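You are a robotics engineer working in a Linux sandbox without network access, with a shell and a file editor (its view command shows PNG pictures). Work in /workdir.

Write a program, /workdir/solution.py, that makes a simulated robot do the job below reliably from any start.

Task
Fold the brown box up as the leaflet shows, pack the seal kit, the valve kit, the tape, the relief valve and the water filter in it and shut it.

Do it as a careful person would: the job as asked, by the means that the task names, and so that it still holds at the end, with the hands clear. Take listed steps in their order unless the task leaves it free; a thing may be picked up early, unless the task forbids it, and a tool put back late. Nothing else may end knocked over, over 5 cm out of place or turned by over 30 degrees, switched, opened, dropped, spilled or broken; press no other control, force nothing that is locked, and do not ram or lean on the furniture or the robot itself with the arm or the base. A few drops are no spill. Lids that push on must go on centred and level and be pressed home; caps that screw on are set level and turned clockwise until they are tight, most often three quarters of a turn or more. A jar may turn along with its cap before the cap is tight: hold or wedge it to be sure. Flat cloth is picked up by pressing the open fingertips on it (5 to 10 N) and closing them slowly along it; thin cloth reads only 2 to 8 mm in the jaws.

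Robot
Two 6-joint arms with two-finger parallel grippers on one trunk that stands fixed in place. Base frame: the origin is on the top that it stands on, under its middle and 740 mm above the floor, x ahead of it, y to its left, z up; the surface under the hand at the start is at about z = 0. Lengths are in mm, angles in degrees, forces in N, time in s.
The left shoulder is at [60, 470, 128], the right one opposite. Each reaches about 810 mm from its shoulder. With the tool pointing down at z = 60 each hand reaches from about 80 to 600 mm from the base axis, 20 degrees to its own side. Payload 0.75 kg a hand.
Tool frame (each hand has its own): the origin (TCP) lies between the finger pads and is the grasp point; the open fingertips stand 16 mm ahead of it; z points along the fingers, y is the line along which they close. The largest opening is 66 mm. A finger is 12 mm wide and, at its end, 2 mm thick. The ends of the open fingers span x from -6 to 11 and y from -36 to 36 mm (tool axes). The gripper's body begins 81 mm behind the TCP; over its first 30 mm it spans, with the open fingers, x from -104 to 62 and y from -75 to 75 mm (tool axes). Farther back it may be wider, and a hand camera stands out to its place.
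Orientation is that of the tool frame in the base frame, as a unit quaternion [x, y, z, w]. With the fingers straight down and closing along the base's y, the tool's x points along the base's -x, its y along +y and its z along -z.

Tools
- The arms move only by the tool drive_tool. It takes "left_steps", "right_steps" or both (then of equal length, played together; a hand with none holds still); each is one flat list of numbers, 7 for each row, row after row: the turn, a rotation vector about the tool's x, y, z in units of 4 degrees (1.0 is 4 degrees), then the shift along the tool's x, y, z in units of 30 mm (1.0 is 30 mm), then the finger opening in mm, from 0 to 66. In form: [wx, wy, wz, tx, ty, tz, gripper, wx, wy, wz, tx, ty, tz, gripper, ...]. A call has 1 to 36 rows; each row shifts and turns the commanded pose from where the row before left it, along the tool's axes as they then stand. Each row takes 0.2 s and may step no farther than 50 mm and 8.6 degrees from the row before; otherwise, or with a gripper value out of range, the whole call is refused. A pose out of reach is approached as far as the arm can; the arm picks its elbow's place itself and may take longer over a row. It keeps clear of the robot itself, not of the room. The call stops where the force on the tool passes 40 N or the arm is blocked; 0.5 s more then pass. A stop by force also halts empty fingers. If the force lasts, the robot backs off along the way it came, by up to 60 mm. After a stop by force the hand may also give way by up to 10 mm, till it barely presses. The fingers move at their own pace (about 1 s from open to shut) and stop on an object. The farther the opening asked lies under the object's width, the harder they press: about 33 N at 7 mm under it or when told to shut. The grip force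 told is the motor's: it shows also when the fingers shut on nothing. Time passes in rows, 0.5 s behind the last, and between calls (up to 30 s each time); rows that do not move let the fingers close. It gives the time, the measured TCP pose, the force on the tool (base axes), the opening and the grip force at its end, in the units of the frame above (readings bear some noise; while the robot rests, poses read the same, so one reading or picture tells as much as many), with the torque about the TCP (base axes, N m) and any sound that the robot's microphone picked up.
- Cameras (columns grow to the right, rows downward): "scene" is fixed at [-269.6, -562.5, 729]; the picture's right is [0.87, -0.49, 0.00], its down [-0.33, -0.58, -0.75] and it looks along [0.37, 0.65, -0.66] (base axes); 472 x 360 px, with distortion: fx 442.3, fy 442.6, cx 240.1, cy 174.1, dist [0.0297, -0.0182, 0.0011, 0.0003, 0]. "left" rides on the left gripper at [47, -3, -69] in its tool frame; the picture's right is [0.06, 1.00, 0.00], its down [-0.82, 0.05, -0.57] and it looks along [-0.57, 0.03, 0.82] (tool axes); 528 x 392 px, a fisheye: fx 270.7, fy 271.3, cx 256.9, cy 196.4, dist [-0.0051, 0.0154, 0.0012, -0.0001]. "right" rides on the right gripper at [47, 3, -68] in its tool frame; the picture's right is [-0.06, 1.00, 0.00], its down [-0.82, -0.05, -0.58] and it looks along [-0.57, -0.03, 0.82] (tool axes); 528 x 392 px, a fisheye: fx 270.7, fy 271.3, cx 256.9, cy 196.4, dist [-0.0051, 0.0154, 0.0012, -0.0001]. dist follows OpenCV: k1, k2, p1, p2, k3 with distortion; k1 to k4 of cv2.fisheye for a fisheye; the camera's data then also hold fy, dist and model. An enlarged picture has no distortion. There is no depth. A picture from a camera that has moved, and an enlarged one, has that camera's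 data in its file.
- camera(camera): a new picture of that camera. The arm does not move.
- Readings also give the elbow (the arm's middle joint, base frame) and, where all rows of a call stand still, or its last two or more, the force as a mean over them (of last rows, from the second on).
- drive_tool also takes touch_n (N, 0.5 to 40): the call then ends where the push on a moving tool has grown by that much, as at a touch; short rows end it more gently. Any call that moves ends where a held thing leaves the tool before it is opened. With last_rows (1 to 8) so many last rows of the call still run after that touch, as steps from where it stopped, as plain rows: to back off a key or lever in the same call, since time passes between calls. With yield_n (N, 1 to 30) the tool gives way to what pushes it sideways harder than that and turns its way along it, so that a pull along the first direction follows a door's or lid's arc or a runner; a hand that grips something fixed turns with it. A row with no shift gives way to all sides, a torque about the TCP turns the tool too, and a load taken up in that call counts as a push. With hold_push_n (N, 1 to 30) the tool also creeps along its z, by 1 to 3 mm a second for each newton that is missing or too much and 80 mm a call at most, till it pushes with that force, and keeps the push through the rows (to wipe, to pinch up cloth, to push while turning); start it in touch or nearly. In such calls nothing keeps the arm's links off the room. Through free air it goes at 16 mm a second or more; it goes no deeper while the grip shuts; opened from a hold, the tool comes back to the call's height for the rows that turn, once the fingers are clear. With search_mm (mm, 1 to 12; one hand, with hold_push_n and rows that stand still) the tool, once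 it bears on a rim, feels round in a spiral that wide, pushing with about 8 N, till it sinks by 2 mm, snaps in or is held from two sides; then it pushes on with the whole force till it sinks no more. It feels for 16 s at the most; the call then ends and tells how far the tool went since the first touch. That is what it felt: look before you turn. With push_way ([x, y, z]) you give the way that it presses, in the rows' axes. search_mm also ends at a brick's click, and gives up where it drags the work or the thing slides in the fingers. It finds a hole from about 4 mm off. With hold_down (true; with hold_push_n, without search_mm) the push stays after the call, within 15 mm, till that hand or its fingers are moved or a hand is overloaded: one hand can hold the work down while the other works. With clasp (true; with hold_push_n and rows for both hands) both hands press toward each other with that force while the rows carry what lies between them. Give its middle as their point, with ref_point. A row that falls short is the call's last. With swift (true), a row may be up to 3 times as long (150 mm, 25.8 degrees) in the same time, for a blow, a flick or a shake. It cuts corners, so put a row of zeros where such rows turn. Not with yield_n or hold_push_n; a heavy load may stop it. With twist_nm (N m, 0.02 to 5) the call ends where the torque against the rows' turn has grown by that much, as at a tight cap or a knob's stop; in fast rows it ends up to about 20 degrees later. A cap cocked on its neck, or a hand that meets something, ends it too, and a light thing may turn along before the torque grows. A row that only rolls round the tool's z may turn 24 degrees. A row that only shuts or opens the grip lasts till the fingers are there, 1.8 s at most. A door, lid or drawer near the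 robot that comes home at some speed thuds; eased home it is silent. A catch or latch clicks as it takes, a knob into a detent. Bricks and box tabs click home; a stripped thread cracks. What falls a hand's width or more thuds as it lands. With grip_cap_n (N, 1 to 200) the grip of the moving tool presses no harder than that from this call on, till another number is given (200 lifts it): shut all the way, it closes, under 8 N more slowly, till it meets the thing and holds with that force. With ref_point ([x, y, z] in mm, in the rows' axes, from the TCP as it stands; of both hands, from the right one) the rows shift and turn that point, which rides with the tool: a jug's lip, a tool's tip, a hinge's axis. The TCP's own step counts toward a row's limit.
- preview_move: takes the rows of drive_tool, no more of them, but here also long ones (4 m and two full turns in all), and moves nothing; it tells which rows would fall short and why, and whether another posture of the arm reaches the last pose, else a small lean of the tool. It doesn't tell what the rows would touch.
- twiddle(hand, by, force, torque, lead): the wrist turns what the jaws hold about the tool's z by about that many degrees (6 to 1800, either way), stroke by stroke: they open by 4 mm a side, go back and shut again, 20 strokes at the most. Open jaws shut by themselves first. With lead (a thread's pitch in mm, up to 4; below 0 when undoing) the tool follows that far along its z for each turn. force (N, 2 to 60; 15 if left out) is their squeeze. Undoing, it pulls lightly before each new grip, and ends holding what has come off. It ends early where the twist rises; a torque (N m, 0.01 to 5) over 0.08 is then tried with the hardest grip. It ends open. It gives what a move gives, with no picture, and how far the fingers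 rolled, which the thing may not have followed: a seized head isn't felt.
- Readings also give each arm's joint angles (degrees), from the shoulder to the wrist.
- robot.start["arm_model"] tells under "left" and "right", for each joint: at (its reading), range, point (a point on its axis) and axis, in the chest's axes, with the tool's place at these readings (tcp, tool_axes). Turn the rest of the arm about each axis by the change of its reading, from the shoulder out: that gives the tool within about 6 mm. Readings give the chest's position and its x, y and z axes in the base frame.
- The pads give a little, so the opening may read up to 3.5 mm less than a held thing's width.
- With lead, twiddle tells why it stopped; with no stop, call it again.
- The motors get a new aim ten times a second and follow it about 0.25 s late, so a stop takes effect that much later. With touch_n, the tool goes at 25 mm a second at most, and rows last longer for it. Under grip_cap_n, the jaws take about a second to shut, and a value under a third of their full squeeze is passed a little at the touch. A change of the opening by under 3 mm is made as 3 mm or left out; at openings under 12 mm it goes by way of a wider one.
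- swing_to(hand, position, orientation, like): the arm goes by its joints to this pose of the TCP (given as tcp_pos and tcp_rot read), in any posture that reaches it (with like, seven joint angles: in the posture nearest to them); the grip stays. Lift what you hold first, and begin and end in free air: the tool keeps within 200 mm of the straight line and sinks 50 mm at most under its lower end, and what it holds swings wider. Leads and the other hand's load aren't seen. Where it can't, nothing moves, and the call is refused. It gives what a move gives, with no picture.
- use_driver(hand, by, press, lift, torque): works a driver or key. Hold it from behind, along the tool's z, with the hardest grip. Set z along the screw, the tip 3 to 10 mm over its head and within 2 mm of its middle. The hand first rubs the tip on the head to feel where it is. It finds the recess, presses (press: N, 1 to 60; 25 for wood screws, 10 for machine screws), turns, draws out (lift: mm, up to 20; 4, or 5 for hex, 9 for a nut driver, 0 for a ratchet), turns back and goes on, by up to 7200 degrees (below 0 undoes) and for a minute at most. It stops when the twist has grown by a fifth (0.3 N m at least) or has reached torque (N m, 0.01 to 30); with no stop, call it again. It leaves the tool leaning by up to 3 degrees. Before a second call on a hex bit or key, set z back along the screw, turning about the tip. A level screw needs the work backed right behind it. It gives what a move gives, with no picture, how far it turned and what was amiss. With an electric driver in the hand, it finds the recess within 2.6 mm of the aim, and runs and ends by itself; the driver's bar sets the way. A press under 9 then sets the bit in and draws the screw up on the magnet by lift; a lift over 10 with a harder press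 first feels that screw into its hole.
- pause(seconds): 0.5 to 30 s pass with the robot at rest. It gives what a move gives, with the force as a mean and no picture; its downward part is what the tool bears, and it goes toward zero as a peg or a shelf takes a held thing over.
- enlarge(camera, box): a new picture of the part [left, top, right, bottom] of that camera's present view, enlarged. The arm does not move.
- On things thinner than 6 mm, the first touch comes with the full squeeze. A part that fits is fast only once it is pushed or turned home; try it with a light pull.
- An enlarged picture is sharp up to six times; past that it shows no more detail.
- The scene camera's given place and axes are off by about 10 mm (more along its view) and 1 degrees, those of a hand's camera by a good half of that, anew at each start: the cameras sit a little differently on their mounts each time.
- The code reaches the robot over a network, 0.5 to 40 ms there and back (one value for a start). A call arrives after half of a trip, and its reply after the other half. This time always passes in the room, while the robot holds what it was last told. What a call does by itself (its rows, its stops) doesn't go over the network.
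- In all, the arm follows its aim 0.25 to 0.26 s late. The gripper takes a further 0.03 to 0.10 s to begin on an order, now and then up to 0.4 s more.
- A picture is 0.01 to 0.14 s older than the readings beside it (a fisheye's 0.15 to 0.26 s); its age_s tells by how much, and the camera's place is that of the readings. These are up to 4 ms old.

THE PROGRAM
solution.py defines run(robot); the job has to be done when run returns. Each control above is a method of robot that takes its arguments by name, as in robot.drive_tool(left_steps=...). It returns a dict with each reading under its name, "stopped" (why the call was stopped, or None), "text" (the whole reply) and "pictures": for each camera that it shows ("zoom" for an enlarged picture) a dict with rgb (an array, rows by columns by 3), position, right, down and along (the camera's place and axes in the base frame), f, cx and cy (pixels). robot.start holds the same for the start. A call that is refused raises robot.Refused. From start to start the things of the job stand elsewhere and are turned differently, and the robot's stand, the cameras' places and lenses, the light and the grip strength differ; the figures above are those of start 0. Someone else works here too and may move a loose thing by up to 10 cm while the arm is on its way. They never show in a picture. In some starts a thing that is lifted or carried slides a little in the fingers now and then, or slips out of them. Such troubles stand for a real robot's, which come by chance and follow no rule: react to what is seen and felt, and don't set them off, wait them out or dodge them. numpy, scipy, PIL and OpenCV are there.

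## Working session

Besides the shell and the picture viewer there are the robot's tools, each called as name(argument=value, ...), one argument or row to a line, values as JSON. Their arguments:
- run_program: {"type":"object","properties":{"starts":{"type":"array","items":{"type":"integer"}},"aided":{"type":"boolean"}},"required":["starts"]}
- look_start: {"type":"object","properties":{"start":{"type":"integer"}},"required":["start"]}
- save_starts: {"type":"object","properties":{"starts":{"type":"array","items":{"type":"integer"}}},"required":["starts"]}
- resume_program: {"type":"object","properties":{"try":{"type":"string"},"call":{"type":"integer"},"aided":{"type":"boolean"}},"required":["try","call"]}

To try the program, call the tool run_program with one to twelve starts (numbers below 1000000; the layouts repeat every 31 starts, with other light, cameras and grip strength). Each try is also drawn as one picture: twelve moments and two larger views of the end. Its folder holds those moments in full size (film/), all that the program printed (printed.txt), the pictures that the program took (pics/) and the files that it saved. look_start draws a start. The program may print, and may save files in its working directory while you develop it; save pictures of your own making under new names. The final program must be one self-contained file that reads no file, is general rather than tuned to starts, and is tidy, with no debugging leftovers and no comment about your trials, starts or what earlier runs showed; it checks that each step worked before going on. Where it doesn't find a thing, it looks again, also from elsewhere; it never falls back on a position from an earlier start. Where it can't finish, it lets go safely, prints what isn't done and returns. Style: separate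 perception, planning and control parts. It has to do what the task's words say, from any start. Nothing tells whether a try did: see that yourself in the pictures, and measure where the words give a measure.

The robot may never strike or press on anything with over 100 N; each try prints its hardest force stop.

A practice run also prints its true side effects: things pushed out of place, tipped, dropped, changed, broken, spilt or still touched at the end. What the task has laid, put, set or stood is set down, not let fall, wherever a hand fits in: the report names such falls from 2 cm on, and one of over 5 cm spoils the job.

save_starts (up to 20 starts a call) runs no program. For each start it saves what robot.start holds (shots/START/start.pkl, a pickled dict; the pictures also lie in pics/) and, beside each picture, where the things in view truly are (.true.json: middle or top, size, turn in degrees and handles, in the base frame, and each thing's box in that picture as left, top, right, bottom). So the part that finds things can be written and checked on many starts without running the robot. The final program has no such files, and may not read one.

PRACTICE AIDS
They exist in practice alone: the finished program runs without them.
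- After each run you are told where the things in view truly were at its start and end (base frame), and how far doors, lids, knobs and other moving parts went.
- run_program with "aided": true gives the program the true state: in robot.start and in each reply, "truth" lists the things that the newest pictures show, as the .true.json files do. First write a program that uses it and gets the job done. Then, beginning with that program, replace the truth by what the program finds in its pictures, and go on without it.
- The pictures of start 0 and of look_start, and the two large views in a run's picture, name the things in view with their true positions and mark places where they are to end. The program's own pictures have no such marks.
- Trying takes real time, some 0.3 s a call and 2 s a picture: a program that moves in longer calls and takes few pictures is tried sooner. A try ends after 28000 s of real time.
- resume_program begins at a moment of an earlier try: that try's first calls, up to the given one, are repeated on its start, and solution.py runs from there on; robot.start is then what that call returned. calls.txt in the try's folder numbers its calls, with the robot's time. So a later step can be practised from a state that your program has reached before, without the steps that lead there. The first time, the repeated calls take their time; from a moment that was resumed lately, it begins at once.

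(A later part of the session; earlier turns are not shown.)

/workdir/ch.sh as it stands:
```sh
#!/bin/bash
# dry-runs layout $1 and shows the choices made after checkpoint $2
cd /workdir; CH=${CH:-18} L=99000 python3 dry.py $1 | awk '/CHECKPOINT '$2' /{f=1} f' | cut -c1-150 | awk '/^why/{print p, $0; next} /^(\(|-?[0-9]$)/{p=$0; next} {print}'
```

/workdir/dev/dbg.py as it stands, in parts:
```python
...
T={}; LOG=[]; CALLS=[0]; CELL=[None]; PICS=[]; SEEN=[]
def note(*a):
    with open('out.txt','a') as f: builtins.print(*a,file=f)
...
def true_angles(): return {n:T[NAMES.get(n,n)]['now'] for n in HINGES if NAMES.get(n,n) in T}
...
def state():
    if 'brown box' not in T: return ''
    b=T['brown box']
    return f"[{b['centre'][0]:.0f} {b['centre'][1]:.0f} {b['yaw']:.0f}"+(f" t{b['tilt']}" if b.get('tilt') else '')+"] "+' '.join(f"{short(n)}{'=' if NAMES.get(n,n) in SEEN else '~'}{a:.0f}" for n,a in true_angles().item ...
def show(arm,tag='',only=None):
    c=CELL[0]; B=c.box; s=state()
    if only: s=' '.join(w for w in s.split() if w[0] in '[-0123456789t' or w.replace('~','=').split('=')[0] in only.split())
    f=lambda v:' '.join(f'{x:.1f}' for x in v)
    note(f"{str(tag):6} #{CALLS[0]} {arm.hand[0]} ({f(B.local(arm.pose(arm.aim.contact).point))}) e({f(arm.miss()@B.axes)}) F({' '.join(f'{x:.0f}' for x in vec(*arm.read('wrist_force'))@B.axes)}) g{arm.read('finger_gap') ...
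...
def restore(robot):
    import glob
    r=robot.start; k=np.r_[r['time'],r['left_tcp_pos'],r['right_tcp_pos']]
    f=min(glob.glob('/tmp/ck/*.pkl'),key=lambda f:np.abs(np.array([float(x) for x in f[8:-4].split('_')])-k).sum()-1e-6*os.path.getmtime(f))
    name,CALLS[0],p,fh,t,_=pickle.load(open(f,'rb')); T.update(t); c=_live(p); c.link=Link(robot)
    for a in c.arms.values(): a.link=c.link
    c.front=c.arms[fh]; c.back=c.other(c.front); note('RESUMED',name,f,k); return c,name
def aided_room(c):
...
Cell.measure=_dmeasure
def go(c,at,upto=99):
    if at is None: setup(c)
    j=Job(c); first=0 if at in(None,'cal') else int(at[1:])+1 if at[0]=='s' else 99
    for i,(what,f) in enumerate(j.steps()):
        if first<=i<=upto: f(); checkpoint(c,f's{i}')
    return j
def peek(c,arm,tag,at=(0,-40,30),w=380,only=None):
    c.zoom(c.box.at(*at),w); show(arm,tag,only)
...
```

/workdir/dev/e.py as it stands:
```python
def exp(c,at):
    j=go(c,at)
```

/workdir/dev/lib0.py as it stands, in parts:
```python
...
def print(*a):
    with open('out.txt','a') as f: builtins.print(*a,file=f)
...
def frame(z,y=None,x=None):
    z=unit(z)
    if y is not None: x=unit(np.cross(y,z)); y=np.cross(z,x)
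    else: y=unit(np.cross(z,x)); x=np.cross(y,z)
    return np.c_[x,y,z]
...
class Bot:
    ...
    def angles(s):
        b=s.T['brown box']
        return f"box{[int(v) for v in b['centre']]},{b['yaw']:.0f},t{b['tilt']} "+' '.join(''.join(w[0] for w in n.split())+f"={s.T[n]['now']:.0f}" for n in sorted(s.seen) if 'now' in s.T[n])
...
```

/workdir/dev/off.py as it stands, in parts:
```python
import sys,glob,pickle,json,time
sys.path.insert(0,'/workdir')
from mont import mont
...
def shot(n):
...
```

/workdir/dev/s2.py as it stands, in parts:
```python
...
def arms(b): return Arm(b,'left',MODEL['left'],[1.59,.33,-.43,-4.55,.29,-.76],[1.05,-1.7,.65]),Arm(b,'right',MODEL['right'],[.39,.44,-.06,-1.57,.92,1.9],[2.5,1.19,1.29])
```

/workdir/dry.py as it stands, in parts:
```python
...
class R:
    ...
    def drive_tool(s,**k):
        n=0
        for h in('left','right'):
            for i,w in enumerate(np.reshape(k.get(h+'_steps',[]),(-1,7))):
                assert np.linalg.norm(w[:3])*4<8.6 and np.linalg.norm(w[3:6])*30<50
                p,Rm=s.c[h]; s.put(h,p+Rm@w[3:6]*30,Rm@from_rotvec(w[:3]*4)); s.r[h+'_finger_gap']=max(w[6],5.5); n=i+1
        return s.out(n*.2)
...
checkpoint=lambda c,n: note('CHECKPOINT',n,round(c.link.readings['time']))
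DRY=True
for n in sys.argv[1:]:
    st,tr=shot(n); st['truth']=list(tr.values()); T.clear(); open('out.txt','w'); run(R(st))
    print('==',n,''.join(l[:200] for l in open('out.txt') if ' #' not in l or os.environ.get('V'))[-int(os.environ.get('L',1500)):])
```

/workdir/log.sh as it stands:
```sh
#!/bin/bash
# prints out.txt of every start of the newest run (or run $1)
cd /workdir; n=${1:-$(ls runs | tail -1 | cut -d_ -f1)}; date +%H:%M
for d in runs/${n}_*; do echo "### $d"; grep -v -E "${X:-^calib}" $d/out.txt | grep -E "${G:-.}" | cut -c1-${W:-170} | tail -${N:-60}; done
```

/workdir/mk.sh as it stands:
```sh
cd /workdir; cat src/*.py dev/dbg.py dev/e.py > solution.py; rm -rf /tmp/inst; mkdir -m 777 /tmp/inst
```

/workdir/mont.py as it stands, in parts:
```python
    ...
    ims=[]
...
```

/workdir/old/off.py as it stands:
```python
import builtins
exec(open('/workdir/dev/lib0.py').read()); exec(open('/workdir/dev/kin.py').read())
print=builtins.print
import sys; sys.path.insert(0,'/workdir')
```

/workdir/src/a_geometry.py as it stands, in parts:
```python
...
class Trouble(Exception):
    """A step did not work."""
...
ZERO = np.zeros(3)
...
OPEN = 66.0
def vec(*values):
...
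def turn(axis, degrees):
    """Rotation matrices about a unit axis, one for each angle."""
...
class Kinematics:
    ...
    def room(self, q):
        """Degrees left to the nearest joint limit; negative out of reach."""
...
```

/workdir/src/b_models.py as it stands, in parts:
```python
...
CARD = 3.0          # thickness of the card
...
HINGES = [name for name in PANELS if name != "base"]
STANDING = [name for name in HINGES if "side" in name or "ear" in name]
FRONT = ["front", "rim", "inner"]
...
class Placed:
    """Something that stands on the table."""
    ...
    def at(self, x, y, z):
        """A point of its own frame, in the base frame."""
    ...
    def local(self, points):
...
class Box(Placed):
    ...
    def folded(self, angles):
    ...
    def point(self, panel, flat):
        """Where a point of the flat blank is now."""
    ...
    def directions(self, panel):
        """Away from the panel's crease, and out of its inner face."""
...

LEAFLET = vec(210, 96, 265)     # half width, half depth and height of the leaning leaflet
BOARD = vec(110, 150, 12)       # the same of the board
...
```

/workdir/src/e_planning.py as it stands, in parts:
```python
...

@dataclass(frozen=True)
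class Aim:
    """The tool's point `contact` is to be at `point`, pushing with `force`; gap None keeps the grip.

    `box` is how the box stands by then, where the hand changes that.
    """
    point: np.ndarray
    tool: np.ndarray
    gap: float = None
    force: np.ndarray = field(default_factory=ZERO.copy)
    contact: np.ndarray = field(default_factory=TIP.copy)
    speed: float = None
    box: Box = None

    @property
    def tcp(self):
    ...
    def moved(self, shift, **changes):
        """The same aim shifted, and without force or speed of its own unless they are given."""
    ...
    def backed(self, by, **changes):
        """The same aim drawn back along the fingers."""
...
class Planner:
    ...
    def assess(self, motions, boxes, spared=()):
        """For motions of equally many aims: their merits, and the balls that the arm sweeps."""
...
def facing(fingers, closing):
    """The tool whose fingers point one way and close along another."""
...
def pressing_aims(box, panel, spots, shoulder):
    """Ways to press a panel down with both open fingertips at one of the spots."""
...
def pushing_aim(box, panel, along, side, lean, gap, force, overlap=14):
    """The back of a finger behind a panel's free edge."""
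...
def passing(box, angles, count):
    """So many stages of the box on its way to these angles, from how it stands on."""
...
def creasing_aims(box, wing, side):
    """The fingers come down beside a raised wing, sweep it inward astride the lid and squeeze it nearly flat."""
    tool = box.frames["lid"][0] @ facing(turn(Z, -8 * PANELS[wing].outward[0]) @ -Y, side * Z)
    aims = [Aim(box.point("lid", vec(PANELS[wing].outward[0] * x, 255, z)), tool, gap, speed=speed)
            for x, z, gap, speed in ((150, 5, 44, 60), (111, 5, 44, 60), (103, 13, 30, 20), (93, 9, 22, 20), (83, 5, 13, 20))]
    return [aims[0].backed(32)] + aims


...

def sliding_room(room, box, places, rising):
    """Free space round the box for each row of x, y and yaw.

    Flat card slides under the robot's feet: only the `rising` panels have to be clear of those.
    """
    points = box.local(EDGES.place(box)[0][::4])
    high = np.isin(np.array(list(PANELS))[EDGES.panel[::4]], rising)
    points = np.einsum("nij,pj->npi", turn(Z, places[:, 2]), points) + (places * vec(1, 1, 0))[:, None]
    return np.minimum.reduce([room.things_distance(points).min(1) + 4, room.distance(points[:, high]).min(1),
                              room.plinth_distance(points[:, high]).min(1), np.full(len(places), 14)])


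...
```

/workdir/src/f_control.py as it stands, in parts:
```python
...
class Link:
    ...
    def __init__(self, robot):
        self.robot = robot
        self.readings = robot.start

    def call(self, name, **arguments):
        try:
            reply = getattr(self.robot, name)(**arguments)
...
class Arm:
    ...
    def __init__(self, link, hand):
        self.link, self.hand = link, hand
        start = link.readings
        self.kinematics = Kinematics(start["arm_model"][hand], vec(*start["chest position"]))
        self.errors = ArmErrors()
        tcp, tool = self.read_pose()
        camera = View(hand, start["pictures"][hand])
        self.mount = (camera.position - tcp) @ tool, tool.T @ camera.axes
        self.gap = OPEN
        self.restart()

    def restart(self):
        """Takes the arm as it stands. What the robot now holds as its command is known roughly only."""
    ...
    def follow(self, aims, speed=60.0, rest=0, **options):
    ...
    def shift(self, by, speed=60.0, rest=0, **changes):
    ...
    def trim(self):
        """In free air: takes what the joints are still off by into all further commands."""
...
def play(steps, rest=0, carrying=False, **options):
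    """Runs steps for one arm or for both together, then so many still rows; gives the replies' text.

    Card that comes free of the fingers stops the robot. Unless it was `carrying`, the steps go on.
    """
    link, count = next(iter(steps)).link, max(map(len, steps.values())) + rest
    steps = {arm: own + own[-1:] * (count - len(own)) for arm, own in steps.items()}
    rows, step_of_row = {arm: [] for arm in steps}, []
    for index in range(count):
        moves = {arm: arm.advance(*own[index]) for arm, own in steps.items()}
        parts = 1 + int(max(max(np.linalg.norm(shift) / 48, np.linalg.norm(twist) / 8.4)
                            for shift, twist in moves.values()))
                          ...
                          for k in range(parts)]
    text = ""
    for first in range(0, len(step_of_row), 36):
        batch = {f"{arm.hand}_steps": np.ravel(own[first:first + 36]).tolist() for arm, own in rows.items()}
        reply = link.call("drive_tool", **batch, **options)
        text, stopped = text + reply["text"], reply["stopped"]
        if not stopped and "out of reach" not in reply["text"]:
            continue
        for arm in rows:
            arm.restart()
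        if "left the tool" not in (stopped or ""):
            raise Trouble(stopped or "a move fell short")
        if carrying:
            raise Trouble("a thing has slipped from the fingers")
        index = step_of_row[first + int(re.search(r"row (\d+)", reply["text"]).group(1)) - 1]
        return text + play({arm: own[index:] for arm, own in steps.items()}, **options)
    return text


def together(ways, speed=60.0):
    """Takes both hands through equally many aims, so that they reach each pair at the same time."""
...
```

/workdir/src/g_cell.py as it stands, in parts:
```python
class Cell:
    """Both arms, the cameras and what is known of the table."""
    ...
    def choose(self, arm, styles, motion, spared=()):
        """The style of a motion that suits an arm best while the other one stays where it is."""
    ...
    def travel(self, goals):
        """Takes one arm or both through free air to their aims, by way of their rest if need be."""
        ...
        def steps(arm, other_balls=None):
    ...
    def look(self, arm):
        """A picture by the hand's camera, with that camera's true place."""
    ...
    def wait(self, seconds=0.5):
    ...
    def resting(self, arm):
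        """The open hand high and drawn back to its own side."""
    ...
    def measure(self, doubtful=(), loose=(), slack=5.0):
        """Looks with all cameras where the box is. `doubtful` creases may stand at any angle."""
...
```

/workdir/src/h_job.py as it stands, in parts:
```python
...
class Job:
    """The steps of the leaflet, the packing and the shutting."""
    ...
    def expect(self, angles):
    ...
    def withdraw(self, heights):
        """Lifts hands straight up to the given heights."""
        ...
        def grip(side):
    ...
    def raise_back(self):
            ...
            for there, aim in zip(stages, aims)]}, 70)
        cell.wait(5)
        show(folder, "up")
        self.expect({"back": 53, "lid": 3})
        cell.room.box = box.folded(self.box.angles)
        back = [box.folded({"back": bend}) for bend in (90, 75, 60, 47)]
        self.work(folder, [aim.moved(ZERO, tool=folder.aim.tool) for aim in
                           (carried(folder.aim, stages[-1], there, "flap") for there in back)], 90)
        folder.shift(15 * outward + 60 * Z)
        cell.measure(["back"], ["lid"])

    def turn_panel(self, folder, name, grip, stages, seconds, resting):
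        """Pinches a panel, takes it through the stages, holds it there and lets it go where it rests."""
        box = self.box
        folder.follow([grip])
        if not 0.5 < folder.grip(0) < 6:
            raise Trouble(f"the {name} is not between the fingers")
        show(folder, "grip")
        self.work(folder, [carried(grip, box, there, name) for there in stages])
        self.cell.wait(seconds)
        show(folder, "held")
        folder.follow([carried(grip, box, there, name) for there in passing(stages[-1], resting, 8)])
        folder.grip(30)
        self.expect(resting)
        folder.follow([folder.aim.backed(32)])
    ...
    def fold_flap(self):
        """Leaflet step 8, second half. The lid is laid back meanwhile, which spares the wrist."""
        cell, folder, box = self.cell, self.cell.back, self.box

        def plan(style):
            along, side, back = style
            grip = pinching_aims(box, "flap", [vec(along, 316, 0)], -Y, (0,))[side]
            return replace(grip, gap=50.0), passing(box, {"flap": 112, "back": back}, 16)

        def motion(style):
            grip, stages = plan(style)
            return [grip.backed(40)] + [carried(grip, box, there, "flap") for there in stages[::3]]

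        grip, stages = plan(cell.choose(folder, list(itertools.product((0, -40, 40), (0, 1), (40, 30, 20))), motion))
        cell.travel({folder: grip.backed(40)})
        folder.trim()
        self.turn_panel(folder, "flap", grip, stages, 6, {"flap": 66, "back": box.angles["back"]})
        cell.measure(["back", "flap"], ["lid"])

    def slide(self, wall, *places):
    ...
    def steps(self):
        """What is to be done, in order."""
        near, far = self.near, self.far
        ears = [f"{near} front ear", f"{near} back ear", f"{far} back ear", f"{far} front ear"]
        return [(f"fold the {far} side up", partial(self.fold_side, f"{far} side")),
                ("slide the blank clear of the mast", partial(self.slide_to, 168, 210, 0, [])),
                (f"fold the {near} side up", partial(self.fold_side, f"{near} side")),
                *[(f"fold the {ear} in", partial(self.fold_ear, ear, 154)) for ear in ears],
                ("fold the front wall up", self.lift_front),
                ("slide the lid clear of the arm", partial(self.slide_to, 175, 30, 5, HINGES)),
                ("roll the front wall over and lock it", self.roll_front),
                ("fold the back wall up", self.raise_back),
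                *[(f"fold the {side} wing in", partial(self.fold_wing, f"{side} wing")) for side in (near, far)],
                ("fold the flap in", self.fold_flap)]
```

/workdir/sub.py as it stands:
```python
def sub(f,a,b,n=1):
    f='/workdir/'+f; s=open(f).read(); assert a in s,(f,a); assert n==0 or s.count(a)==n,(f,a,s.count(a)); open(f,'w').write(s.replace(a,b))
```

```bash
cd /workdir && python3 - <<'E'
from sub import sub
sub('src/e_planning.py','''((150, 5, 44, 60), (111, 5, 44, 60), (103, 13, 30, 20), (93, 9, 22, 20), (83, 5, 13, 20))]''',
'''((150, 5, 44, 60), (108, 5, 44, 40), (97, 12, 34, 20), (88, 9, 22, 20), (82, 5, 13, 20))]''')
sub('src/e_planning.py','''def sliding_room(''','''def lowering_aims(boxes, side, lean):
    """Shut fingers push the lid over from behind. They slide toward its crease, which keeps the box down."""
    aims = []
    for box in boxes:
        slope = box.angles["back"] + box.angles["lid"]
        overlap = np.interp(slope, (90, 155), (22, 75))
        force = np.interp(slope, (55, 100), (0, 250)) / (153 - overlap) * box.directions("lid")[1]
        aims.append(pushing_aim(box, "lid", 0, side, np.interp(slope, (50, 100), (lean, 24)), 0.0, force, overlap))
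    return aims


def tucking_aims(boxes, tool):
    """The tip of the shut fingers on the flap's outer face."""
    return [Aim(box.point("flap", vec(0, 316, -2)), tool, 0.0, box=box,
                force=(box.angles["flap"] - boxes[0].angles["flap"]) / 9 * box.directions("flap")[1]) for box in boxes]


def taking_aim(place, z, side, gap):
    """The downward hand across a thing's length, its fingertips just off the surface at height z."""
    return Aim(place.at(0, 0, z + 3.5), facing(-Z, side * place.axes @ Y), gap)


def sliding_room(''')
sub('src/b_models.py','''LEAFLET = vec(''','''@dataclass(frozen=True)
class Spare:
    """A thing to pack: its length, width and height, and where it goes in the box's frame."""
    size: tuple
    berth: Placed


SPARES = {
    "seal kit": Spare((70, 45, 20), Placed(-52, 33, 90)),
    "valve kit": Spare((70, 45, 20), Placed(52, 33, 90)),
    "tape": Spare((52, 52, 18), Placed(-35, -33, 90)),
    "relief valve": Spare((56, 24, 21), Placed(40, -30, 0)),
    "water filter": Spare((60, 24, 21), Placed(0, 35, 90)),
}
LEAFLET = vec(''')
sub('src/h_job.py','''        folder.shift(15 * outward + 60 * Z)
        cell.measure(["back"], ["lid"])
''','''        folder.shift(15 * outward + 60 * Z)
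        holder.grip(30)
        self.withdraw({holder: 70})
        cell.measure(["back"], ["lid"], 8)

    def press_base(self):
        """The front hand holds the box down near its back wall, leaning out of the other hand's way."""
        cell, arm = self.cell, self.cell.front
        holds = [aim for aim in pressing_aims(self.box, "base", [vec(0, 50, CARD)], arm.kinematics.shoulder)
                 if aim.tool[:, 2] @ self.box.axes @ Y > 0.33]
        hold = holds[cell.assess(arm, [[aim] for aim in holds], spared=HINGES)[0].argmax()]
        cell.travel({arm: hold.backed(40)})
        arm.trim()
        self.hold(arm, hold, 26)
        cell.measure([], ["back", "lid"])
''')
sub('src/h_job.py','''        self.turn_panel(folder, "flap", grip, stages, 6, {"flap": 66, "back": box.angles["back"]})
        cell.measure(["back", "flap"], ["lid"])
''','''        self.turn_panel(folder, "flap", grip, stages, 6, {"flap": 62, "back": box.angles["back"]})
        cell.measure(["back", "flap"], ["lid"])
        cell.front.follow([cell.front.aim.moved(ZERO), cell.front.aim.backed(40)])
        cell.travel({folder: cell.resting(folder)})

    def pack(self, name):
        cell, arm, spare = self.cell, self.cell.front, SPARES[name]
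        width, berth = spare.size[1], spare.berth
        goal = Placed(*self.box.at(berth.x, berth.y, 0)[:2], self.box.yaw + berth.yaw)

        def motion(style):
            take = taking_aim(place, BOARD[2], style[0], min(OPEN, width + 24))
            put = taking_aim(goal, CARD, style[1], width + 8)
            return [take.backed(75), take, put.backed(70), put]

        place = cell.find_spare(name)
        style = cell.choose(arm, list(itertools.product((1, -1), (1, -1))), motion, HINGES)
        cell.travel({arm: replace(motion(style)[0], gap=OPEN)})
        arm.trim()
        cell.wait()
        cell.look(arm)
        place = cell.find_spare(name)
        _, take, over, put = motion(style)
        arm.follow([take.backed(25), replace(take, speed=40)], 100)
        gap = arm.grip(0, grip_cap_n=20)
        show(arm, "took", "x")
        if abs(gap - width) > 8:
            raise Trouble(f"the {name} is not between the fingers")
        arm.follow([replace(aim, gap=None) for aim in (take.backed(61), over, put.backed(10))], 100, carrying=True)
        arm.trim()
        arm.follow([replace(put, gap=None)], 20, carrying=True)
        show(arm, "put", "x")
        arm.grip(put.gap, grip_cap_n=200)
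        arm.follow([over], 100)
        cell.look(arm)
        note(name, self.box.local(vec(*T[name]["centre"])), T[name]["yaw"])

    def shut(self):
        """Leaflet step 9."""
        cell, presser, tucker = self.cell, self.cell.back, self.cell.front
        cell.travel({tucker: cell.resting(tucker)})
        cell.measure([], ["back", "lid"])
        box, outward = self.box, self.box.axes @ Y
        lowering = passing(box, {"back": 90}, 5) + passing(box.folded({"back": 90}), {"lid": 64}, 9)[1:]
        tucking = passing(lowering[-1], {"flap": 112}, 7)
        tucking += passing(tucking[-1], {"lid": 76, "flap": 106}, 4)[1:]
        style = cell.choose(presser, list(itertools.product((1, -1), (10, 0))), lambda s: lowering_aims(lowering, *s))
        aims = lowering_aims(lowering, *style)
        cell.travel({presser: aims[0].moved(22 * outward)})
        presser.trim()
        presser.follow(aims[:5], 50)
        peek(cell, presser, "upright", (0, 30, 60), 450)
        presser.follow(aims[5:9], 40)
        peek(cell, presser, "half", (0, 30, 60), 450)
        presser.follow(aims[9:], 30)
        cell.room.box = lowering[-1]
        tools = [box.axes @ facing(turn(X, lean) @ -Z, side * X) for lean in (45, 55, 35) for side in (1, -1)]
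        tool = tools[cell.choose(tucker, range(len(tools)), lambda index: tucking_aims(tucking, tools[index])[::3])]
        aims = tucking_aims(tucking, tool)
        cell.travel({tucker: aims[0].backed(35)})
        tucker.trim()
        cell.measure([], ["lid", "flap"])
        show(presser, "low")
        aims = tucking_aims([replace(self.box, angles=there.angles) for there in tucking], tool)
        tucker.follow(aims[:7], 25)
        peek(cell, tucker, "tucked", (0, 0, 60), 350)
        together({tucker: aims[7:], presser: lowering_aims(tucking[7:], *style)}, 20)
        peek(cell, tucker, "in", (0, 0, 60), 350)
        tucker.shift(-30 * outward + 15 * Z)
        peek(cell, tucker, "left", (0, 0, 60), 350)
        home = lowering_aims([box.folded({"back": 90, "lid": 90})], *style)[0]
        presser.follow([home, replace(home, force=-15 * Z)], 20)
        self.expect({"lid": 90, "flap": 90})
        peek(cell, presser, "home", (0, 0, 60), 350)
        cell.wait(8)
        show(presser, "held")
        presser.follow([home.moved(ZERO), home.moved(60 * Z)], 30)
        peek(cell, presser, "off", (0, 0, 60), 350)
        cell.wait(20)
        peek(cell, presser, "later", (0, 0, 60), 350)
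''')
sub('src/h_job.py','''                ("fold the back wall up", self.raise_back),
''','''                ("fold the back wall up", self.raise_back),
                ("hold the box down", self.press_base),
''')
sub('src/h_job.py','''                ("fold the flap in", self.fold_flap)]''','''                ("fold the flap in", self.fold_flap),
                *[(f"pack the {name}", partial(self.pack, name)) for name in SPARES],
                ("shut the lid", self.shut)]''')
sub('dev/dbg.py','''def go(c,at''','''def _find(c,name):
    t=T[name]; return Placed(*t['centre'][:2],c.box.yaw+90 if name=='tape' else t['yaw']+(0 if 'kit' in name else 90))
Cell.find_spare=_find
def go(c,at''')
sub('dev/dbg.py','''for n,a in true_angles().items() if abs(a)>.5)''','''for n,a in true_angles().items() if abs(a)>.5 and not(true_angles().get('inner',0)>95 and n in STANDING+FRONT and abs(a-{'rim':80,'inner':100}.get(n,90))<3))''')
E
./mk.sh; CH=6 ./ch.sh 17 s9 | cut -c1-120
```

```text
CHECKPOINT s9 248
1 why r . .
-1 why r . .
merit 17.9 -1
(0, 1, 10) why l plinth36:1 . . . . . . . . .
(0, 1, 0) why l plinth36:17 . . . . . . . . .
(0, -1, 10) why l plinth32:-3 . . . . . . . . .
(0, -1, 0) why l plinth32:14 . . . . . . . . .
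(-50, 1, 10) why l plinth36:-19 . . . . . . . . .
(-50, 1, 0) why l plinth36:-0 . . . . . . . . .
merit 16.7 (50, 1, 0)
CHECKPOINT s10 277
CHECKPOINT s11 282
0 why l . box37:1 box37:1 box37:3 box37:5 box37:6 box37:8 box37:9 . box37:13 box37:5 box37:7 box37:6 box37:5
1 why l . box39:17 . . ./e-100 . . box32:14 . . . box34:15 box34:12 box34:11
merit -1.9 0
CHECKPOINT s12 311
0 why l . box39:17 ./e-100 . . . . box36:14 . . . box34:15 box34:12 box34:11
1 why l . box37:1 box37:1 box37:3 box37:5 box37:6 box37:8 box37:9 . box37:13 box37:5 box37:7 box37:6 box37:5
merit -1.7 1
CHECKPOINT s13 342
(0, 0, 40) why l . . . . . . other36:-18/e-100
(0, 0, 30) why l . . . . . . other36:-7
(0, 0, 20) why l . . . . . . other36:10
(0, 1, 40) why l . . . . . . other32:-20/e-100
(0, 1, 30) why l . . . . . . other32:-9
(0, 1, 20) why l . . . . . . other32:8
merit 15.9 (-40, 1, 20)
CHECKPOINT s14 365
(1, 1) why r . thing16:-20 . box11:11
(1, -1) why r . thing16:-20 . box26:11
(-1, 1) why r . thing0:-21 . box11:11
(-1, -1) why r . thing0:-21 . box26:11
merit -22.5 (-1, 1)
EXC choose:1311 < _dch:2024 < pack:1787 < go:2000 < exp:2027 < run:1966 Trouble: the right hand has no room to work
real 12 cpu 13 [73 154 4] 
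```

```bash
cd /workdir && python3 - <<'E'
from sub import sub
sub('src/h_job.py','''            return [take.backed(75), take, put.backed(70), put]
''','''            return [take.backed(75), put.backed(70), put]
''')
sub('src/h_job.py','''        _, take, over, put = motion(style)
''','''        above, over, put = motion(style)
        take = above.backed(-75)
''')
E
./mk.sh; CH=6 ./ch.sh 17 s14 | cut -c1-120
```

```text
CHECKPOINT s14 365
(1, 1) why r . . box11:11
(1, -1) why r . . box26:11
(-1, 1) why r . . box11:11
(-1, -1) why r . . box26:11
merit 8.9 (-1, 1)
EXC pack:1799 < go:2001 < exp:2028 < run:1967 Trouble: the seal kit is not between the fingers
real 12 cpu 13 [73 154 4] 
```

```bash
cd /workdir && python3 - <<'E'
from sub import sub
sub('dry.py',"max(w[6],5.5)","max(w[6],MING[0])")
sub('dry.py',"DRY=True\n","""DRY=True
MING=[5.5]; _pack=Job.pack
def _dpack(s,n): MING[0]=SPARES[n].size[1]; _pack(s,n); MING[0]=0
Job.pack=_dpack
""")
E
CH=6 ./ch.sh 17 s15 | cut -c1-120
```

```text
CHECKPOINT s15 381
(1, 1) why r . . box27:11
(1, -1) why r . . box11:11
(-1, 1) why r . . box27:11
(-1, -1) why r . . box11:11
merit 6.9 (1, -1)
valve kit [-129.8 -320.5   22. ] 2.0
CHECKPOINT s16 399
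(1, 1) why r . . .
(1, -1) why r . . .
(-1, 1) why r . . .
(-1, -1) why r . . .
merit 15.6 (-1, -1)
tape [ -19.8 -231.7   21. ] -91.0
CHECKPOINT s17 413
(1, 1) why r . . box26:11
(1, -1) why r . . box11:11
(-1, 1) why r . . box26:11
(-1, -1) why r . . box11:11
merit 8.7 (1, 1)
relief valve [ -25.4 -331.6   23. ] -91.0
CHECKPOINT s18 430
(1, 1) why r . . box39:12
(1, -1) why r . . .
(-1, 1) why r . . box39:12
(-1, -1) why r . . .
merit 15.7 (-1, -1)
water filter [  63.9 -291.    23. ] -1.0
CHECKPOINT s19 446
(1, 10) why l . . . . . . . . . . . . .
(1, 0) why l . . . . . . . . . . . . .
(-1, 10) why l . . . . . . . . . . . . .
(-1, 0) why l . . . . . . . . . . . . .
merit 16.8 (1, 0)
0 why r . . ./e-2 ./e-3
1 why r . . ./e-2 ./e-3
2 why r . . ./e-2 thing39:-1
3 why r . ./e-2 ./e-2 .
4 why r . . . .
5 why r . . other39:17 .
merit 14.0 4
CHECKPOINT s20 484
real 13 cpu 14 [73 154 4] 
```

resume_program(
  try="045_start17",
  call=260,
  aided=true,
)

```text
start 17: the program ran to its end; ended at 606 s after 71 calls; force stops 0; side effects: none; picture: runs/046_start17/film.png
truly, at the start (base frame, mm): brown box middle [73.0, 154.0, 2.0], turned 4.0 degrees; seal kit middle [59.0, -198.0, 22.0], turned -3.0 degrees; brown box inside top [73.0, 156.0, 3.0], turned 4.0 degrees; valve kit middle [58.0, -298.0, 22.0], turned 2.0 degrees; tape middle [159.0, -199.0, 21.0], turned -91.0 degrees; relief valve middle [163.0, -299.0, 23.0], turned -91.0 degrees; water filter middle [248.0, -250.0, 23.0], turned -1.0 degrees; spares board middle [143.0, -249.0, 6.0], turned -91.0 degrees; brown box right lid wing middle [181.0, 376.0, 2.0], turned to 0.0 degrees (shut 90.0, open 0.0); box leaflet middle [385.0, 135.0, 133.0], turned -95.0 degrees; brown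 box right back ear middle [198.0, 270.0, 2.0], turned to 0.0 degrees (shut 90.0, open 0.0); orange t-shirt middle [617.0, -284.0, 46.0], its own corners (two of the hem, then the upper outer ends) [[518.0, -241.0, 2.0], [550.0, -259.0, 1.0], [520.0, -323.0, 30.0], [520.0, -309.0, 4.0]], the middle of its top edge [675.0, -305.0, 79.0], 12% lying open; brown box lid middle [59.0, 365.0, 2.0], turned to 0.0 degrees (shut 90.0, open 0.0); brown box right side middle [206.0, 163.0, 2.0], turned to 0.0 degrees (shut 90.0, open 0.0)
truly, at the end (base frame, mm): brown box middle [157.0, 9.0, 2.0], turned 3.0 degrees; seal kit middle [59.0, -198.0, 22.0], turned -3.0 degrees; brown box inside top [157.0, 11.0, 3.0], turned 3.0 degrees; valve kit middle [58.0, -298.0, 22.0], turned 2.0 degrees; tape middle [159.0, -199.0, 21.0], turned -91.0 degrees; relief valve middle [163.0, -299.0, 23.0], turned -91.0 degrees; water filter middle [248.0, -250.0, 23.0], turned -1.0 degrees; brown box back wall middle [152.0, 113.0, 17.0], turned to 35.3 degrees (shut 90.0, open 0.0); brown box lid flap middle [143.0, 280.0, 129.0], turned to -4.7 degrees (shut 90.0, open 0.0); brown box right back ear middle [229.0, 92.0, 27.0], turned to 89.7 degrees (shut 90.0, open 0.0); brown box left back ear middle [76.0, 84.0, 27.0], turned to 88.2 degrees (shut 90.0, open 0.0); brown box right side middle [263.0, 15.0, 28.0], turned to 91.3 degrees (shut 90.0, open 0.0); brown box left side middle [51.0, 4.0, 28.0], turned to 91.4 degrees (shut 90.0, open 0.0); brown box lid middle [147.0, 197.0, 75.0], turned to -1.0 degrees (shut 90.0, open 0.0); brown box inner wall middle [161.0, -65.0, 30.0], turned to 99.4 degrees (shut 90.0, open 0.0); brown box front wall middle [161.0, -72.0, 28.0], turned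 to 89.6 degrees (shut 90.0, open 0.0)
truly, parts that move: brown box right lid wing turns from 90 (shut) to 0 (open) degrees: 0 at the start, -3.6 to 111.7 on the way, 59.7 at the end; brown box right back ear turns from 90 (shut) to 0 (open) degrees: 0 at the start, -68 to 154.1 on the way, 89.7 at the end; brown box lid turns from 90 (shut) to 0 (open) degrees: 0 at the start, -9.3 to 18.2 on the way, -1 at the end; brown box right side turns from 90 (shut) to 0 (open) degrees: 0 at the start, 0 to 157.8 on the way, 91.3 at the end; brown box back wall turns from 90 (shut) to 0 (open) degrees: -0 at the start, -1 to 49.1 on the way, 35.3 at the end; brown box right front ear turns from 90 (shut) to 0 (open) degrees: -0 at the start, -68 to 150.5 on the way, 89.6 at the end; brown box front wall turns from 90 (shut) to 0 (open) degrees: -0 at the start, -1.1 to 90.3 on the way, 89.6 at the end; brown box inner wall turns from 90 (shut) to 0 (open) degrees: -0 at the start, -0.5 to 106.9 on the way, 99.4 at the end
```

```bash
cd /workdir && X='^(calib|pair|way|down|push|lift|over|grip|slide|merit|rocked|behind)' N=70 W=150 ./log.sh
```

```text
14:02
### runs/046_start17
RESUMED s9 /tmp/ck/462.6_191_76_87_168_-40_86.pkl [462.6 190.5  75.6  86.6 167.8 -40.1  86.4]
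meas #265 t468 [-0.4 -0.2 -0.1]
up     #274 l (49.0 21.3 225.3) e(-1.0 -8.2 8.2) F(-2 6 -2) g0 [157 31 4 t4] lid=18 flap=2
meas #282 t501 [-0.5 -0.4  0.5] back 38/0 lid 5/5
CHECKPOINT s10 call 283 t 501.9 [158 29 4] lid=5 flap=1
meas #289 t509 [-0.7 -0.7  0.4] back 37/38 lid 5/5
CHECKPOINT s11 call 290 t 510.1 [158 29 4] back=38 lid~5 flap=1
held   #295 l (-88.0 196.7 134.5) e(0.4 2.0 -2.9) F(1 -8 -0) g2 [157 29 4] back=37 lid=4 flap=-6 lw=115
off    #298 l (-118.1 220.9 158.3) e(-0.9 2.3 -0.4) F(2 -2 -3) g30 [157 29 4] back=37 lid~4 flap=-2 lw=62
swept  #299 l (-111.0 210.5 118.4) e(-3.0 0.4 0.7) F(-5 -1 2) g44 [157 29 4] back=36 lid~4 flap=-2 lw=88
  ! ['stopped in row 9 (left hand): the held thing left the tool; the commanded pose is now the measured one']
  ! ['stopped in row 1 (left hand): the held thing left the tool; the commanded pose is now the measured one']
flat   #303 l (-84.2 209.4 119.6) e(-2.2 -0.7 1.9) F(-1 3 0) g12 [162 27 2] back=37 lid=6 flap=-1 lw=139
meas #308 t553 [-7.4  8.1  7.4] lw 73/76 back 38/37 lid 8/6
CHECKPOINT s12 call 309 t 554.2 [164 28 -3] back=37 lid~6 flap~-1 lw=76
held   #316 l (100.7 196.8 141.1) e(12.3 8.0 -0.3) F(9 5 4) g2 [156 22 2 t1] back=49 lid=-9 flap=-16 rw=112 lw~76
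off    #319 l (117.6 212.3 164.6) e(0.4 0.8 0.7) F(0 -1 -4) g30 [158 13 2] back=40 lid=-2 flap=-5 rw=60 lw~76
swept  #320 l (109.8 205.1 122.5) e(1.8 -0.1 0.0) F(5 -0 -1) g44 [157 11 3] back=40 lid=-2 flap=-5 rw=60 lw~76
flat   #322 l (81.5 206.1 122.1) e(-0.5 0.8 -0.4) F(4 -2 -0) g13 [157 11 3] back=40 lid=-1 flap=-5 rw=60 lw~76
meas #327 t598 [-2.1 18.5  1.2] rw 39/60 back 35/39 lid 13/-1
  BAD {'right wing': 59.7, 'lid': -1.0}
CHECKPOINT s13 call 328 t 598.8 [157 11 3] back=39 lid=-1 flap~-5 rw=60 lw~76
EXC turn_panel:1723 < fold_flap:1771 < go:2001 < exp:2028 < run:1967 <run_path>.Trouble: the flap is not between the fingers
real 229 cpu 3 [157 9 3] back=35 lid=-1 flap=-5 rw~60 lw~76
```

```bash
cd /workdir && python3 - <<'E'
import pickle,numpy as np
np.set_printoptions(precision=1,suppress=True,linewidth=200)
LOG,PICS=pickle.load(open('runs/046_start17/log.pkl','rb'))
for i,l in enumerate(LOG[14:34]): print(i+14,l['left'][5],np.array(l['left'][6]),l['left'][0]-l['left'][1],'|',l['right'][5],np.array(l['right'][6]))
E
sed -n '36,50p' runs/046_start17/calls.txt | cut -c1-100; ls runs/046_start17/pics | tr '\n' ' '
```

```text
14 0 [-0.2 -1.3 -2.3] [-0.6  0.4  0.7  0.6  0.  -0.5] | 10 [ 1.1  3.5 16. ]
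15 32 [ 1.  -1.3  3.1] [ 1.6 -0.5  0.1 -0.8 -0.3  2.2] | 0 [-0.2  2.6 16.4]
16 4 [ 0.4 -1.6  2.3] [ 1.   0.3  0.1 -0.6 -0.6  0.9] | 0 [ 0.2  2.8 16.4]
17 1 [-1.8 -6.3 -0.2] [ 0.9  0.4  0.3 -0.3 -0.8  0.8] | 0 [ 0.1  3.8 16.2]
18 19 [ 1.  -7.4 -1.1] [ 0.6  0.5  0.2 -0.3  0.6  2.3] | 19 [-0.1  4.4 17.3]
19 15 [ 1.5 -2.6  1.7] [ 1.5 -0.4  0.4 -1.3 -0.4  1.5] | 0 [ 0.2  2.2 15.8]
20 1 [ 1.5 -2.1  1.9] [ 0.4 -0.4  0.5  0.3  0.2  0.1] | 0 [ 0.1  3.4 17.2]
21 3 [ 1.8 -1.7 -3.4] [ 0.6 -0.3  1.4 -0.3 -0.   1. ] | 0 [ 0.6  3.4 17.1]
22 18 [-5.  -1.7  1.6] [-0.1 -0.1  0.5  0.5 -0.4 -0. ] | 0 [ 0.   2.1 17.5]
23 9 [2.4 4.8 1. ] [-0.6 -0.4  0.2 -0.4 -0.5  1.1] | 0 [-0.2 -2.5  2.7]
24 1 [1.9 3.7 1.2] [-1.7 -1.1  0.8 -0.3 -0.5  0.3] | 0 [-0.2 -1.3  1.1]
25 1 [-2.1  5.   0.8] [-0.5 -0.8  0.4 -0.9 -0.4  1.3] | 0 [ 0.  -1.3  0.9]
26 14 [ 0.2 -1.6 -4.1] [ 0.7  0.1  0.4  0.1 -0.3  0.1] | 0 [-0.6  0.2  1. ]
27 36 [ 1.1 -0.4  2.1] [ -2.7  -8.1 -16.6  10.9  16.  -20.7] | 0 [ 1.3  0.  -0.2]
28 7 [0.7 0.4 1.7] [ 0.3 -0.1 -0.  -0.1  0.6 -0.8] | 0 [-1.  -0.4 -0.5]
29 4 [0.8 0.5 3.1] [ 0.4  0.   0.2  0.5  0.1 -0.5] | 0 [-0.4 -1.  -0.4]
30 1 [3.3 0.7 1.9] [ 0.   0.2  0.3  0.2 -0.4 -0.1] | 0 [-0.1 -0.2  0.5]
31 19 [11.3  5.2  2. ] [ 2.8  0.8 -0.2  0.7 -0.4 -1.3] | 19 [-2.4 -2.1  3.3]
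32 15 [-6.   0.2 -3.2] [-0.8  0.2  1.   0.6  0.3  0.4] | 0 [ 1.1 -1.5  1.6]
33 1 [-3.6  0.4 -0.9] [-0.5  0.3  0.9  0.6 -0.  -0. ] | 0 [-0.7 -1.9  0.1]
36 82.5 s pause
37 82.5 s camera
38 82.5 s camera
39 82.6 s enlarge
40 84.0 s drive_tool
41 85.3 s drive_tool
42 89.0 s drive_tool
43 91.2 s drive_tool
44 92.2 s pause
45 92.2 s camera
46 92.2 s camera
47 92.3 s enlarge
48 93.6 s drive_tool
49 94.9 s drive_tool
50 98.6 s drive_tool
304_left.json 304_left.png 305_right.json 305_right.png 306_zoom.json 306_zoom.png 322_left.json 322_left.png 323_right.json 323_right.png 324_zoom.json 324_zoom.png 330_left.json 330_left.png 331_right.json 331_right.png 332_zoom.json 332_zoom.png 350_left.json 350_left.png 351_right.json 351_right.png 352_zoom.json 352_zoom.png 371_left.json 371_left.png 372_right.json 372_right.png 373_zoom.json 373_zoom.png 
```

```bash
cd /workdir && python3 - <<'E'
from sub import sub
sub('src/f_control.py','''        for arm in rows:
            arm.restart()
''','''        idle = {arm: [(arm.q, arm.aim)] for arm in link.arms}
        for arm in link.arms:
            arm.restart()
''')
sub('src/f_control.py','''play({arm: own[index:] for arm, own in steps.items()}, **options)''','''play({**idle, **{arm: own[index:] for arm, own in steps.items()}})''')
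sub('src/f_control.py','''        self.readings = robot.start

''','''        self.readings = robot.start
        self.arms = []

''')
sub('src/f_control.py','''        self.link, self.hand = link, hand
''','''        self.link, self.hand = link, hand
        link.arms.append(self)
''')
sub('src/f_control.py','''stops the robot. Unless''','''stops both arms. Unless''')
sub('dev/dbg.py','''    for a in c.arms.values(): a.link=c.link
''','''    for a in c.arms.values(): a.link=c.link; c.link.arms.append(a)
''')
E
./mk.sh
```

```text
(no output)
```

resume_program(
  try="045_start17",
  call=260,
  aided=true,
)

```text
start 17: the program ran to its end; ended at 661 s after 98 calls; force stops 0; side effects: none; picture: runs/047_start17/film.png
truly, at the start (base frame, mm): brown box middle [73.0, 154.0, 2.0], turned 4.0 degrees; seal kit middle [59.0, -198.0, 22.0], turned -3.0 degrees; brown box inside top [73.0, 156.0, 3.0], turned 4.0 degrees; valve kit middle [58.0, -298.0, 22.0], turned 2.0 degrees; tape middle [159.0, -199.0, 21.0], turned -91.0 degrees; relief valve middle [163.0, -299.0, 23.0], turned -91.0 degrees; water filter middle [248.0, -250.0, 23.0], turned -1.0 degrees; spares board middle [143.0, -249.0, 6.0], turned -91.0 degrees; brown box right lid wing middle [181.0, 376.0, 2.0], turned to 0.0 degrees (shut 90.0, open 0.0); box leaflet middle [385.0, 135.0, 133.0], turned -95.0 degrees; brown box right back ear middle [198.0, 270.0, 2.0], turned to 0.0 degrees (shut 90.0, open 0.0); orange t-shirt middle [617.0, -284.0, 46.0], its own corners (two of the hem, then the upper outer ends) [[518.0, -241.0, 2.0], [550.0, -259.0, 1.0], [520.0, -323.0, 30.0], [520.0, -309.0, 4.0]], the middle of its top edge [675.0, -305.0, 79.0], 12%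 lying open; brown box lid middle [59.0, 365.0, 2.0], turned to 0.0 degrees (shut 90.0, open 0.0); brown box right side middle [206.0, 163.0, 2.0], turned to 0.0 degrees (shut 90.0, open 0.0)
truly, at the end (base frame, mm): brown box middle [157.0, 26.0, 2.0], turned 2.0 degrees; seal kit middle [104.0, 68.0, 13.0], turned -84.0 degrees; brown box inside top [157.0, 27.0, 3.0], turned 2.0 degrees; valve kit middle [58.0, -298.0, 22.0], turned 2.0 degrees; tape middle [159.0, -199.0, 21.0], turned -91.0 degrees; relief valve middle [163.0, -299.0, 23.0], turned -91.0 degrees; water filter middle [248.0, -250.0, 23.0], turned -1.0 degrees; spares board middle [143.0, -249.0, 6.0], turned -91.0 degrees; brown box lid flap middle [148.0, 288.0, 123.0], turned to 59.9 degrees (shut 90.0, open 0.0); brown box right lid wing middle [253.0, 218.0, 82.0], turned to 88.6 degrees (shut 90.0, open 0.0); brown box lid middle [150.0, 222.0, 62.0], turned to 5.0 degrees (shut 90.0, open 0.0); brown box left lid wing middle [44.0, 211.0, 81.0], turned to 78.4 degrees (shut 90.0, open 0.0); brown box front wall middle [160.0, -56.0, 28.0], turned to 89.6 degrees (shut 90.0, open 0.0); brown box wall top middle [160.0, -53.0, 55.0], turned to 79.8 degrees (shut 90.0, open 0.0); brown box inner wall middle [160.0, -49.0, 30.0], turned to 99.3 degrees (shut 90.0, open 0.0); brown box right back ear middle [231.0, 107.0, 27.0], turned to 89.9 degrees (shut 90.0, open 0.0)
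truly, parts that move: brown box right lid wing turns from 90 (shut) to 0 (open) degrees: 0 at the start, 0 to 151.3 on the way, 88.6 at the end; brown box right back ear turns from 90 (shut) to 0 (open) degrees: 0 at the start, 0 to 90 on the way, 89.9 at the end; brown box lid turns from 90 (shut) to 0 (open) degrees: 0 at the start, -0.6 to 18.2 on the way, 5 at the end; brown box right side turns from 90 (shut) to 0 (open) degrees: 0 at the start, 0 to 91.3 on the way, 91.2 at the end; brown box wall top turns from 90 (shut) to 0 (open) degrees: 79.9 at the start, 79.7 to 80.4 on the way, 79.8 at the end; brown box inner wall turns from 90 (shut) to 0 (open) degrees: 99.2 at the start, 99.2 to 100.3 on the way, 99.3 at the end; brown box front wall turns from 90 (shut) to 0 (open) degrees: 89.6 at the start, 89.6 to 90.3 on the way, 89.6 at the end; brown box back wall turns from 90 (shut) to 0 (open) degrees: 0.1 at the start, -0.6 to 90.5 on the way, 25 at the end
```

```bash
cd /workdir && X='^(calib|pair|way|down|push|lift|over|grip|slide|merit|rocked|behind)' N=70 W=150 ./log.sh | tail -n +9
```

```text
CHECKPOINT s11 call 290 t 510.1 [158 30 4] back=38 lid~5 flap=1
held   #295 l (-88.2 195.5 136.2) e(0.2 2.0 -2.5) F(1 -6 -1) g2 [157 30 4] back=38 lid=3 flap=-7 lw=115
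off    #298 l (-117.7 219.8 160.0) e(-0.5 2.4 -0.0) F(-1 0 -3) g30 [157 30 4] back=38 lid~3 flap=-2 lw=62
swept  #299 l (-110.6 209.5 118.9) e(-2.6 0.4 0.0) F(-5 -1 2) g44 [157 30 4] back=37 lid~3 flap=-2 lw=88
flat   #301 l (-88.2 209.7 120.6) e(-6.2 0.7 1.7) F(-6 2 5) g14 [160 29 2] back=38 lid=5 flap=-1 lw=134
meas #306 t551 [-0.5  1.4  0.5] lw 64/78 back 40/36 lid 1/5
  BAD {'left wing': 78.5}
CHECKPOINT s12 call 307 t 552.2 [160 29 2] back=36 lid~5 flap~-1 lw=78
held   #313 l (88.4 198.4 135.5) e(0.0 3.1 -2.4) F(6 -3 -2) g2 [159 29 2] back=38 lid=2 flap=-17 rw=115 lw~78
off    #316 l (115.8 219.2 158.2) e(-1.4 -0.5 -0.4) F(0 -1 -4) g30 [159 29 2] back=39 lid~2 flap=-5 rw=62 lw~78
swept  #317 l (111.6 212.7 119.1) e(3.6 2.4 1.3) F(6 0 0) g44 [159 29 2] back=37 lid=4 flap=-5 rw=86 lw~78
  ! ['stopped in row 9 (left hand): the held thing left the tool; the commanded pose is now the measured one']
flat   #320 l (88.7 212.0 119.4) e(6.7 1.7 1.6) F(0 5 3) g12 [157 26 2] back=34 lid=8 flap=-5 rw=151 lw~78
meas #325 t600 [-0.5  2.1  0.6] rw 88/89 back 38/36 lid 2/8
CHECKPOINT s13 call 326 t 601.0 [157 26 2] back=36 lid~8 flap~-5 rw=89 lw~78
held   #332 l (42.0 247.8 98.0) e(2.0 -5.5 0.1) F(-2 8 2) g2 [158 25 2] back=16 lid=7 flap=110 rw=89 lw~78
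off    #335 l (43.7 221.5 194.0) e(3.7 -5.2 1.4) F(-1 4 -3) g30 [158 25 2] back=29 lid~6 flap=60 rw~89 lw~78
meas #339 t626 [-0.8  1.8  0.2] back 31/29 flap 58/60 lid 5/6
CHECKPOINT s14 call 342 t 632.8 [158 26 2] back=28 lid~6 flap~60 rw~89 lw~78
took   #348 r (-102.9 -224.8 12.9) e(2.9 -1.8 -2.6) F(1 3 3) g44 [158 26 2]
put    #350 r (-48.4 41.9 16.9) e(3.6 8.9 10.4) F(3 6 13) g44 [157 26 2]
seal kit [-52.6  41.5  13. ] -84.0
CHECKPOINT s15 call 354 t 652.3 [157 26 2] back=25 lid=5 flap~60 rw~89 lw=78 lbe=86
  ! ["right hand out of reach, approached as far as the arm can: row 7 (row 7: the arm would meet the robot's body; short by 6.0 mm and 0.0 degrees)"]
EXC play:1274 < follow:1218 < pack:1798 < go:2004 < exp:2031 < run:1970 <run_path>.Trouble: a move fell short
real 304 cpu 4 [157 26 2] back~25 lid=5 flap=60 rw=89 lw=78 lbe~86
```

```bash
cd /workdir; ls runs/047_start17/pics | grep png | tail -4; ls runs/047_start17/film; python3 - <<'E'
import pickle,numpy as np
np.set_printoptions(precision=1,suppress=True,linewidth=200)
LOG,PICS=pickle.load(open('runs/047_start17/log.pkl','rb'))
for i,l in enumerate(LOG[-11:]): r=l['right']; print(r[5],np.array(r[6]),r[0],r[0]-r[1])
E
python3 mont.py /tmp/m.png 3 0.9 $(ls runs/047_start17/pics/*right.png | tail -3) $(ls runs/047_start17/film/*.png | tail -3)
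```

```text
386_zoom.png
393_right.png
401_right.png
405_right.png
00_462s.png
01_487s.png
02_487s.png
03_517s.png
04_547s.png
05_547s.png
06_579s.png
07_579s.png
08_611s.png
09_643s.png
10_643s.png
11_661s.png
9 [ 2.2  8.4 -1.1] [81.4 28.5 86.2 -2.1 43.2 -0.2] [-0.1  2.6 -0.2 -0.   2.9 -0. ]
0 [ 0.9  8.9 -1.6] [81.4 28.4 86.2 -2.1 43.5 -0.3] [-0.1  2.5 -0.2 -0.   3.2 -0.1]
21 [1.4 0.9 3.2] [ 92.  -11.2 125.3  -1.4  67.5 -86.8] [-0.1 -0.1 -1.5  0.6  5.   0.1]
7 [0.8 0.9 3.4] [ 91.5  -2.5 134.7  -2.4  46.9 -85.8] [-0.  -0.1  0.1 -0.1  0.1  0.3]
1 [1.2 2.6 3.3] [ 91.4  -2.1 134.7  -2.4  46.8 -85.9] [-0.1  0.2  0.2 -0.1 -0.   0.1]
22 [-0.3  2.   2.3] [85.9 42.  63.3 -2.4 71.7 -6.6] [ 0.1  0.8 -0.2 -0.1  0.3 -0. ]
3 [ 2.6  6.4 13.1] [85.9 41.8 64.  -2.1 71.  -7.4] [-0.6 -0.  -0.7 -0.4  0.4  0.2]
1 [ 0.4 -0.4  1.6] [86.4 42.6 64.4 -1.8 70.9 -7.4] [-0.2  0.8 -0.2 -0.   0.3  0.2]
4 [-0.4 -0.2 -3.8] [86.4 39.2 57.  -1.8 81.8 -7.5] [-0.1  2.2  0.9 -0.1  0.   0.1]
26 [1.5 4.3 1.6] [ 91.3 -32.4 143.6  -2.   67.9  87.9] [ 0.3  0.1 -0.1  0.   0.6  0.3]
7 [0.4 2.4 3. ] [ 90.8 -22.4 152.1  -2.7  50.   87.4] [ 0.8 -1.7 -1.  -0.3  3.   1. ]
```

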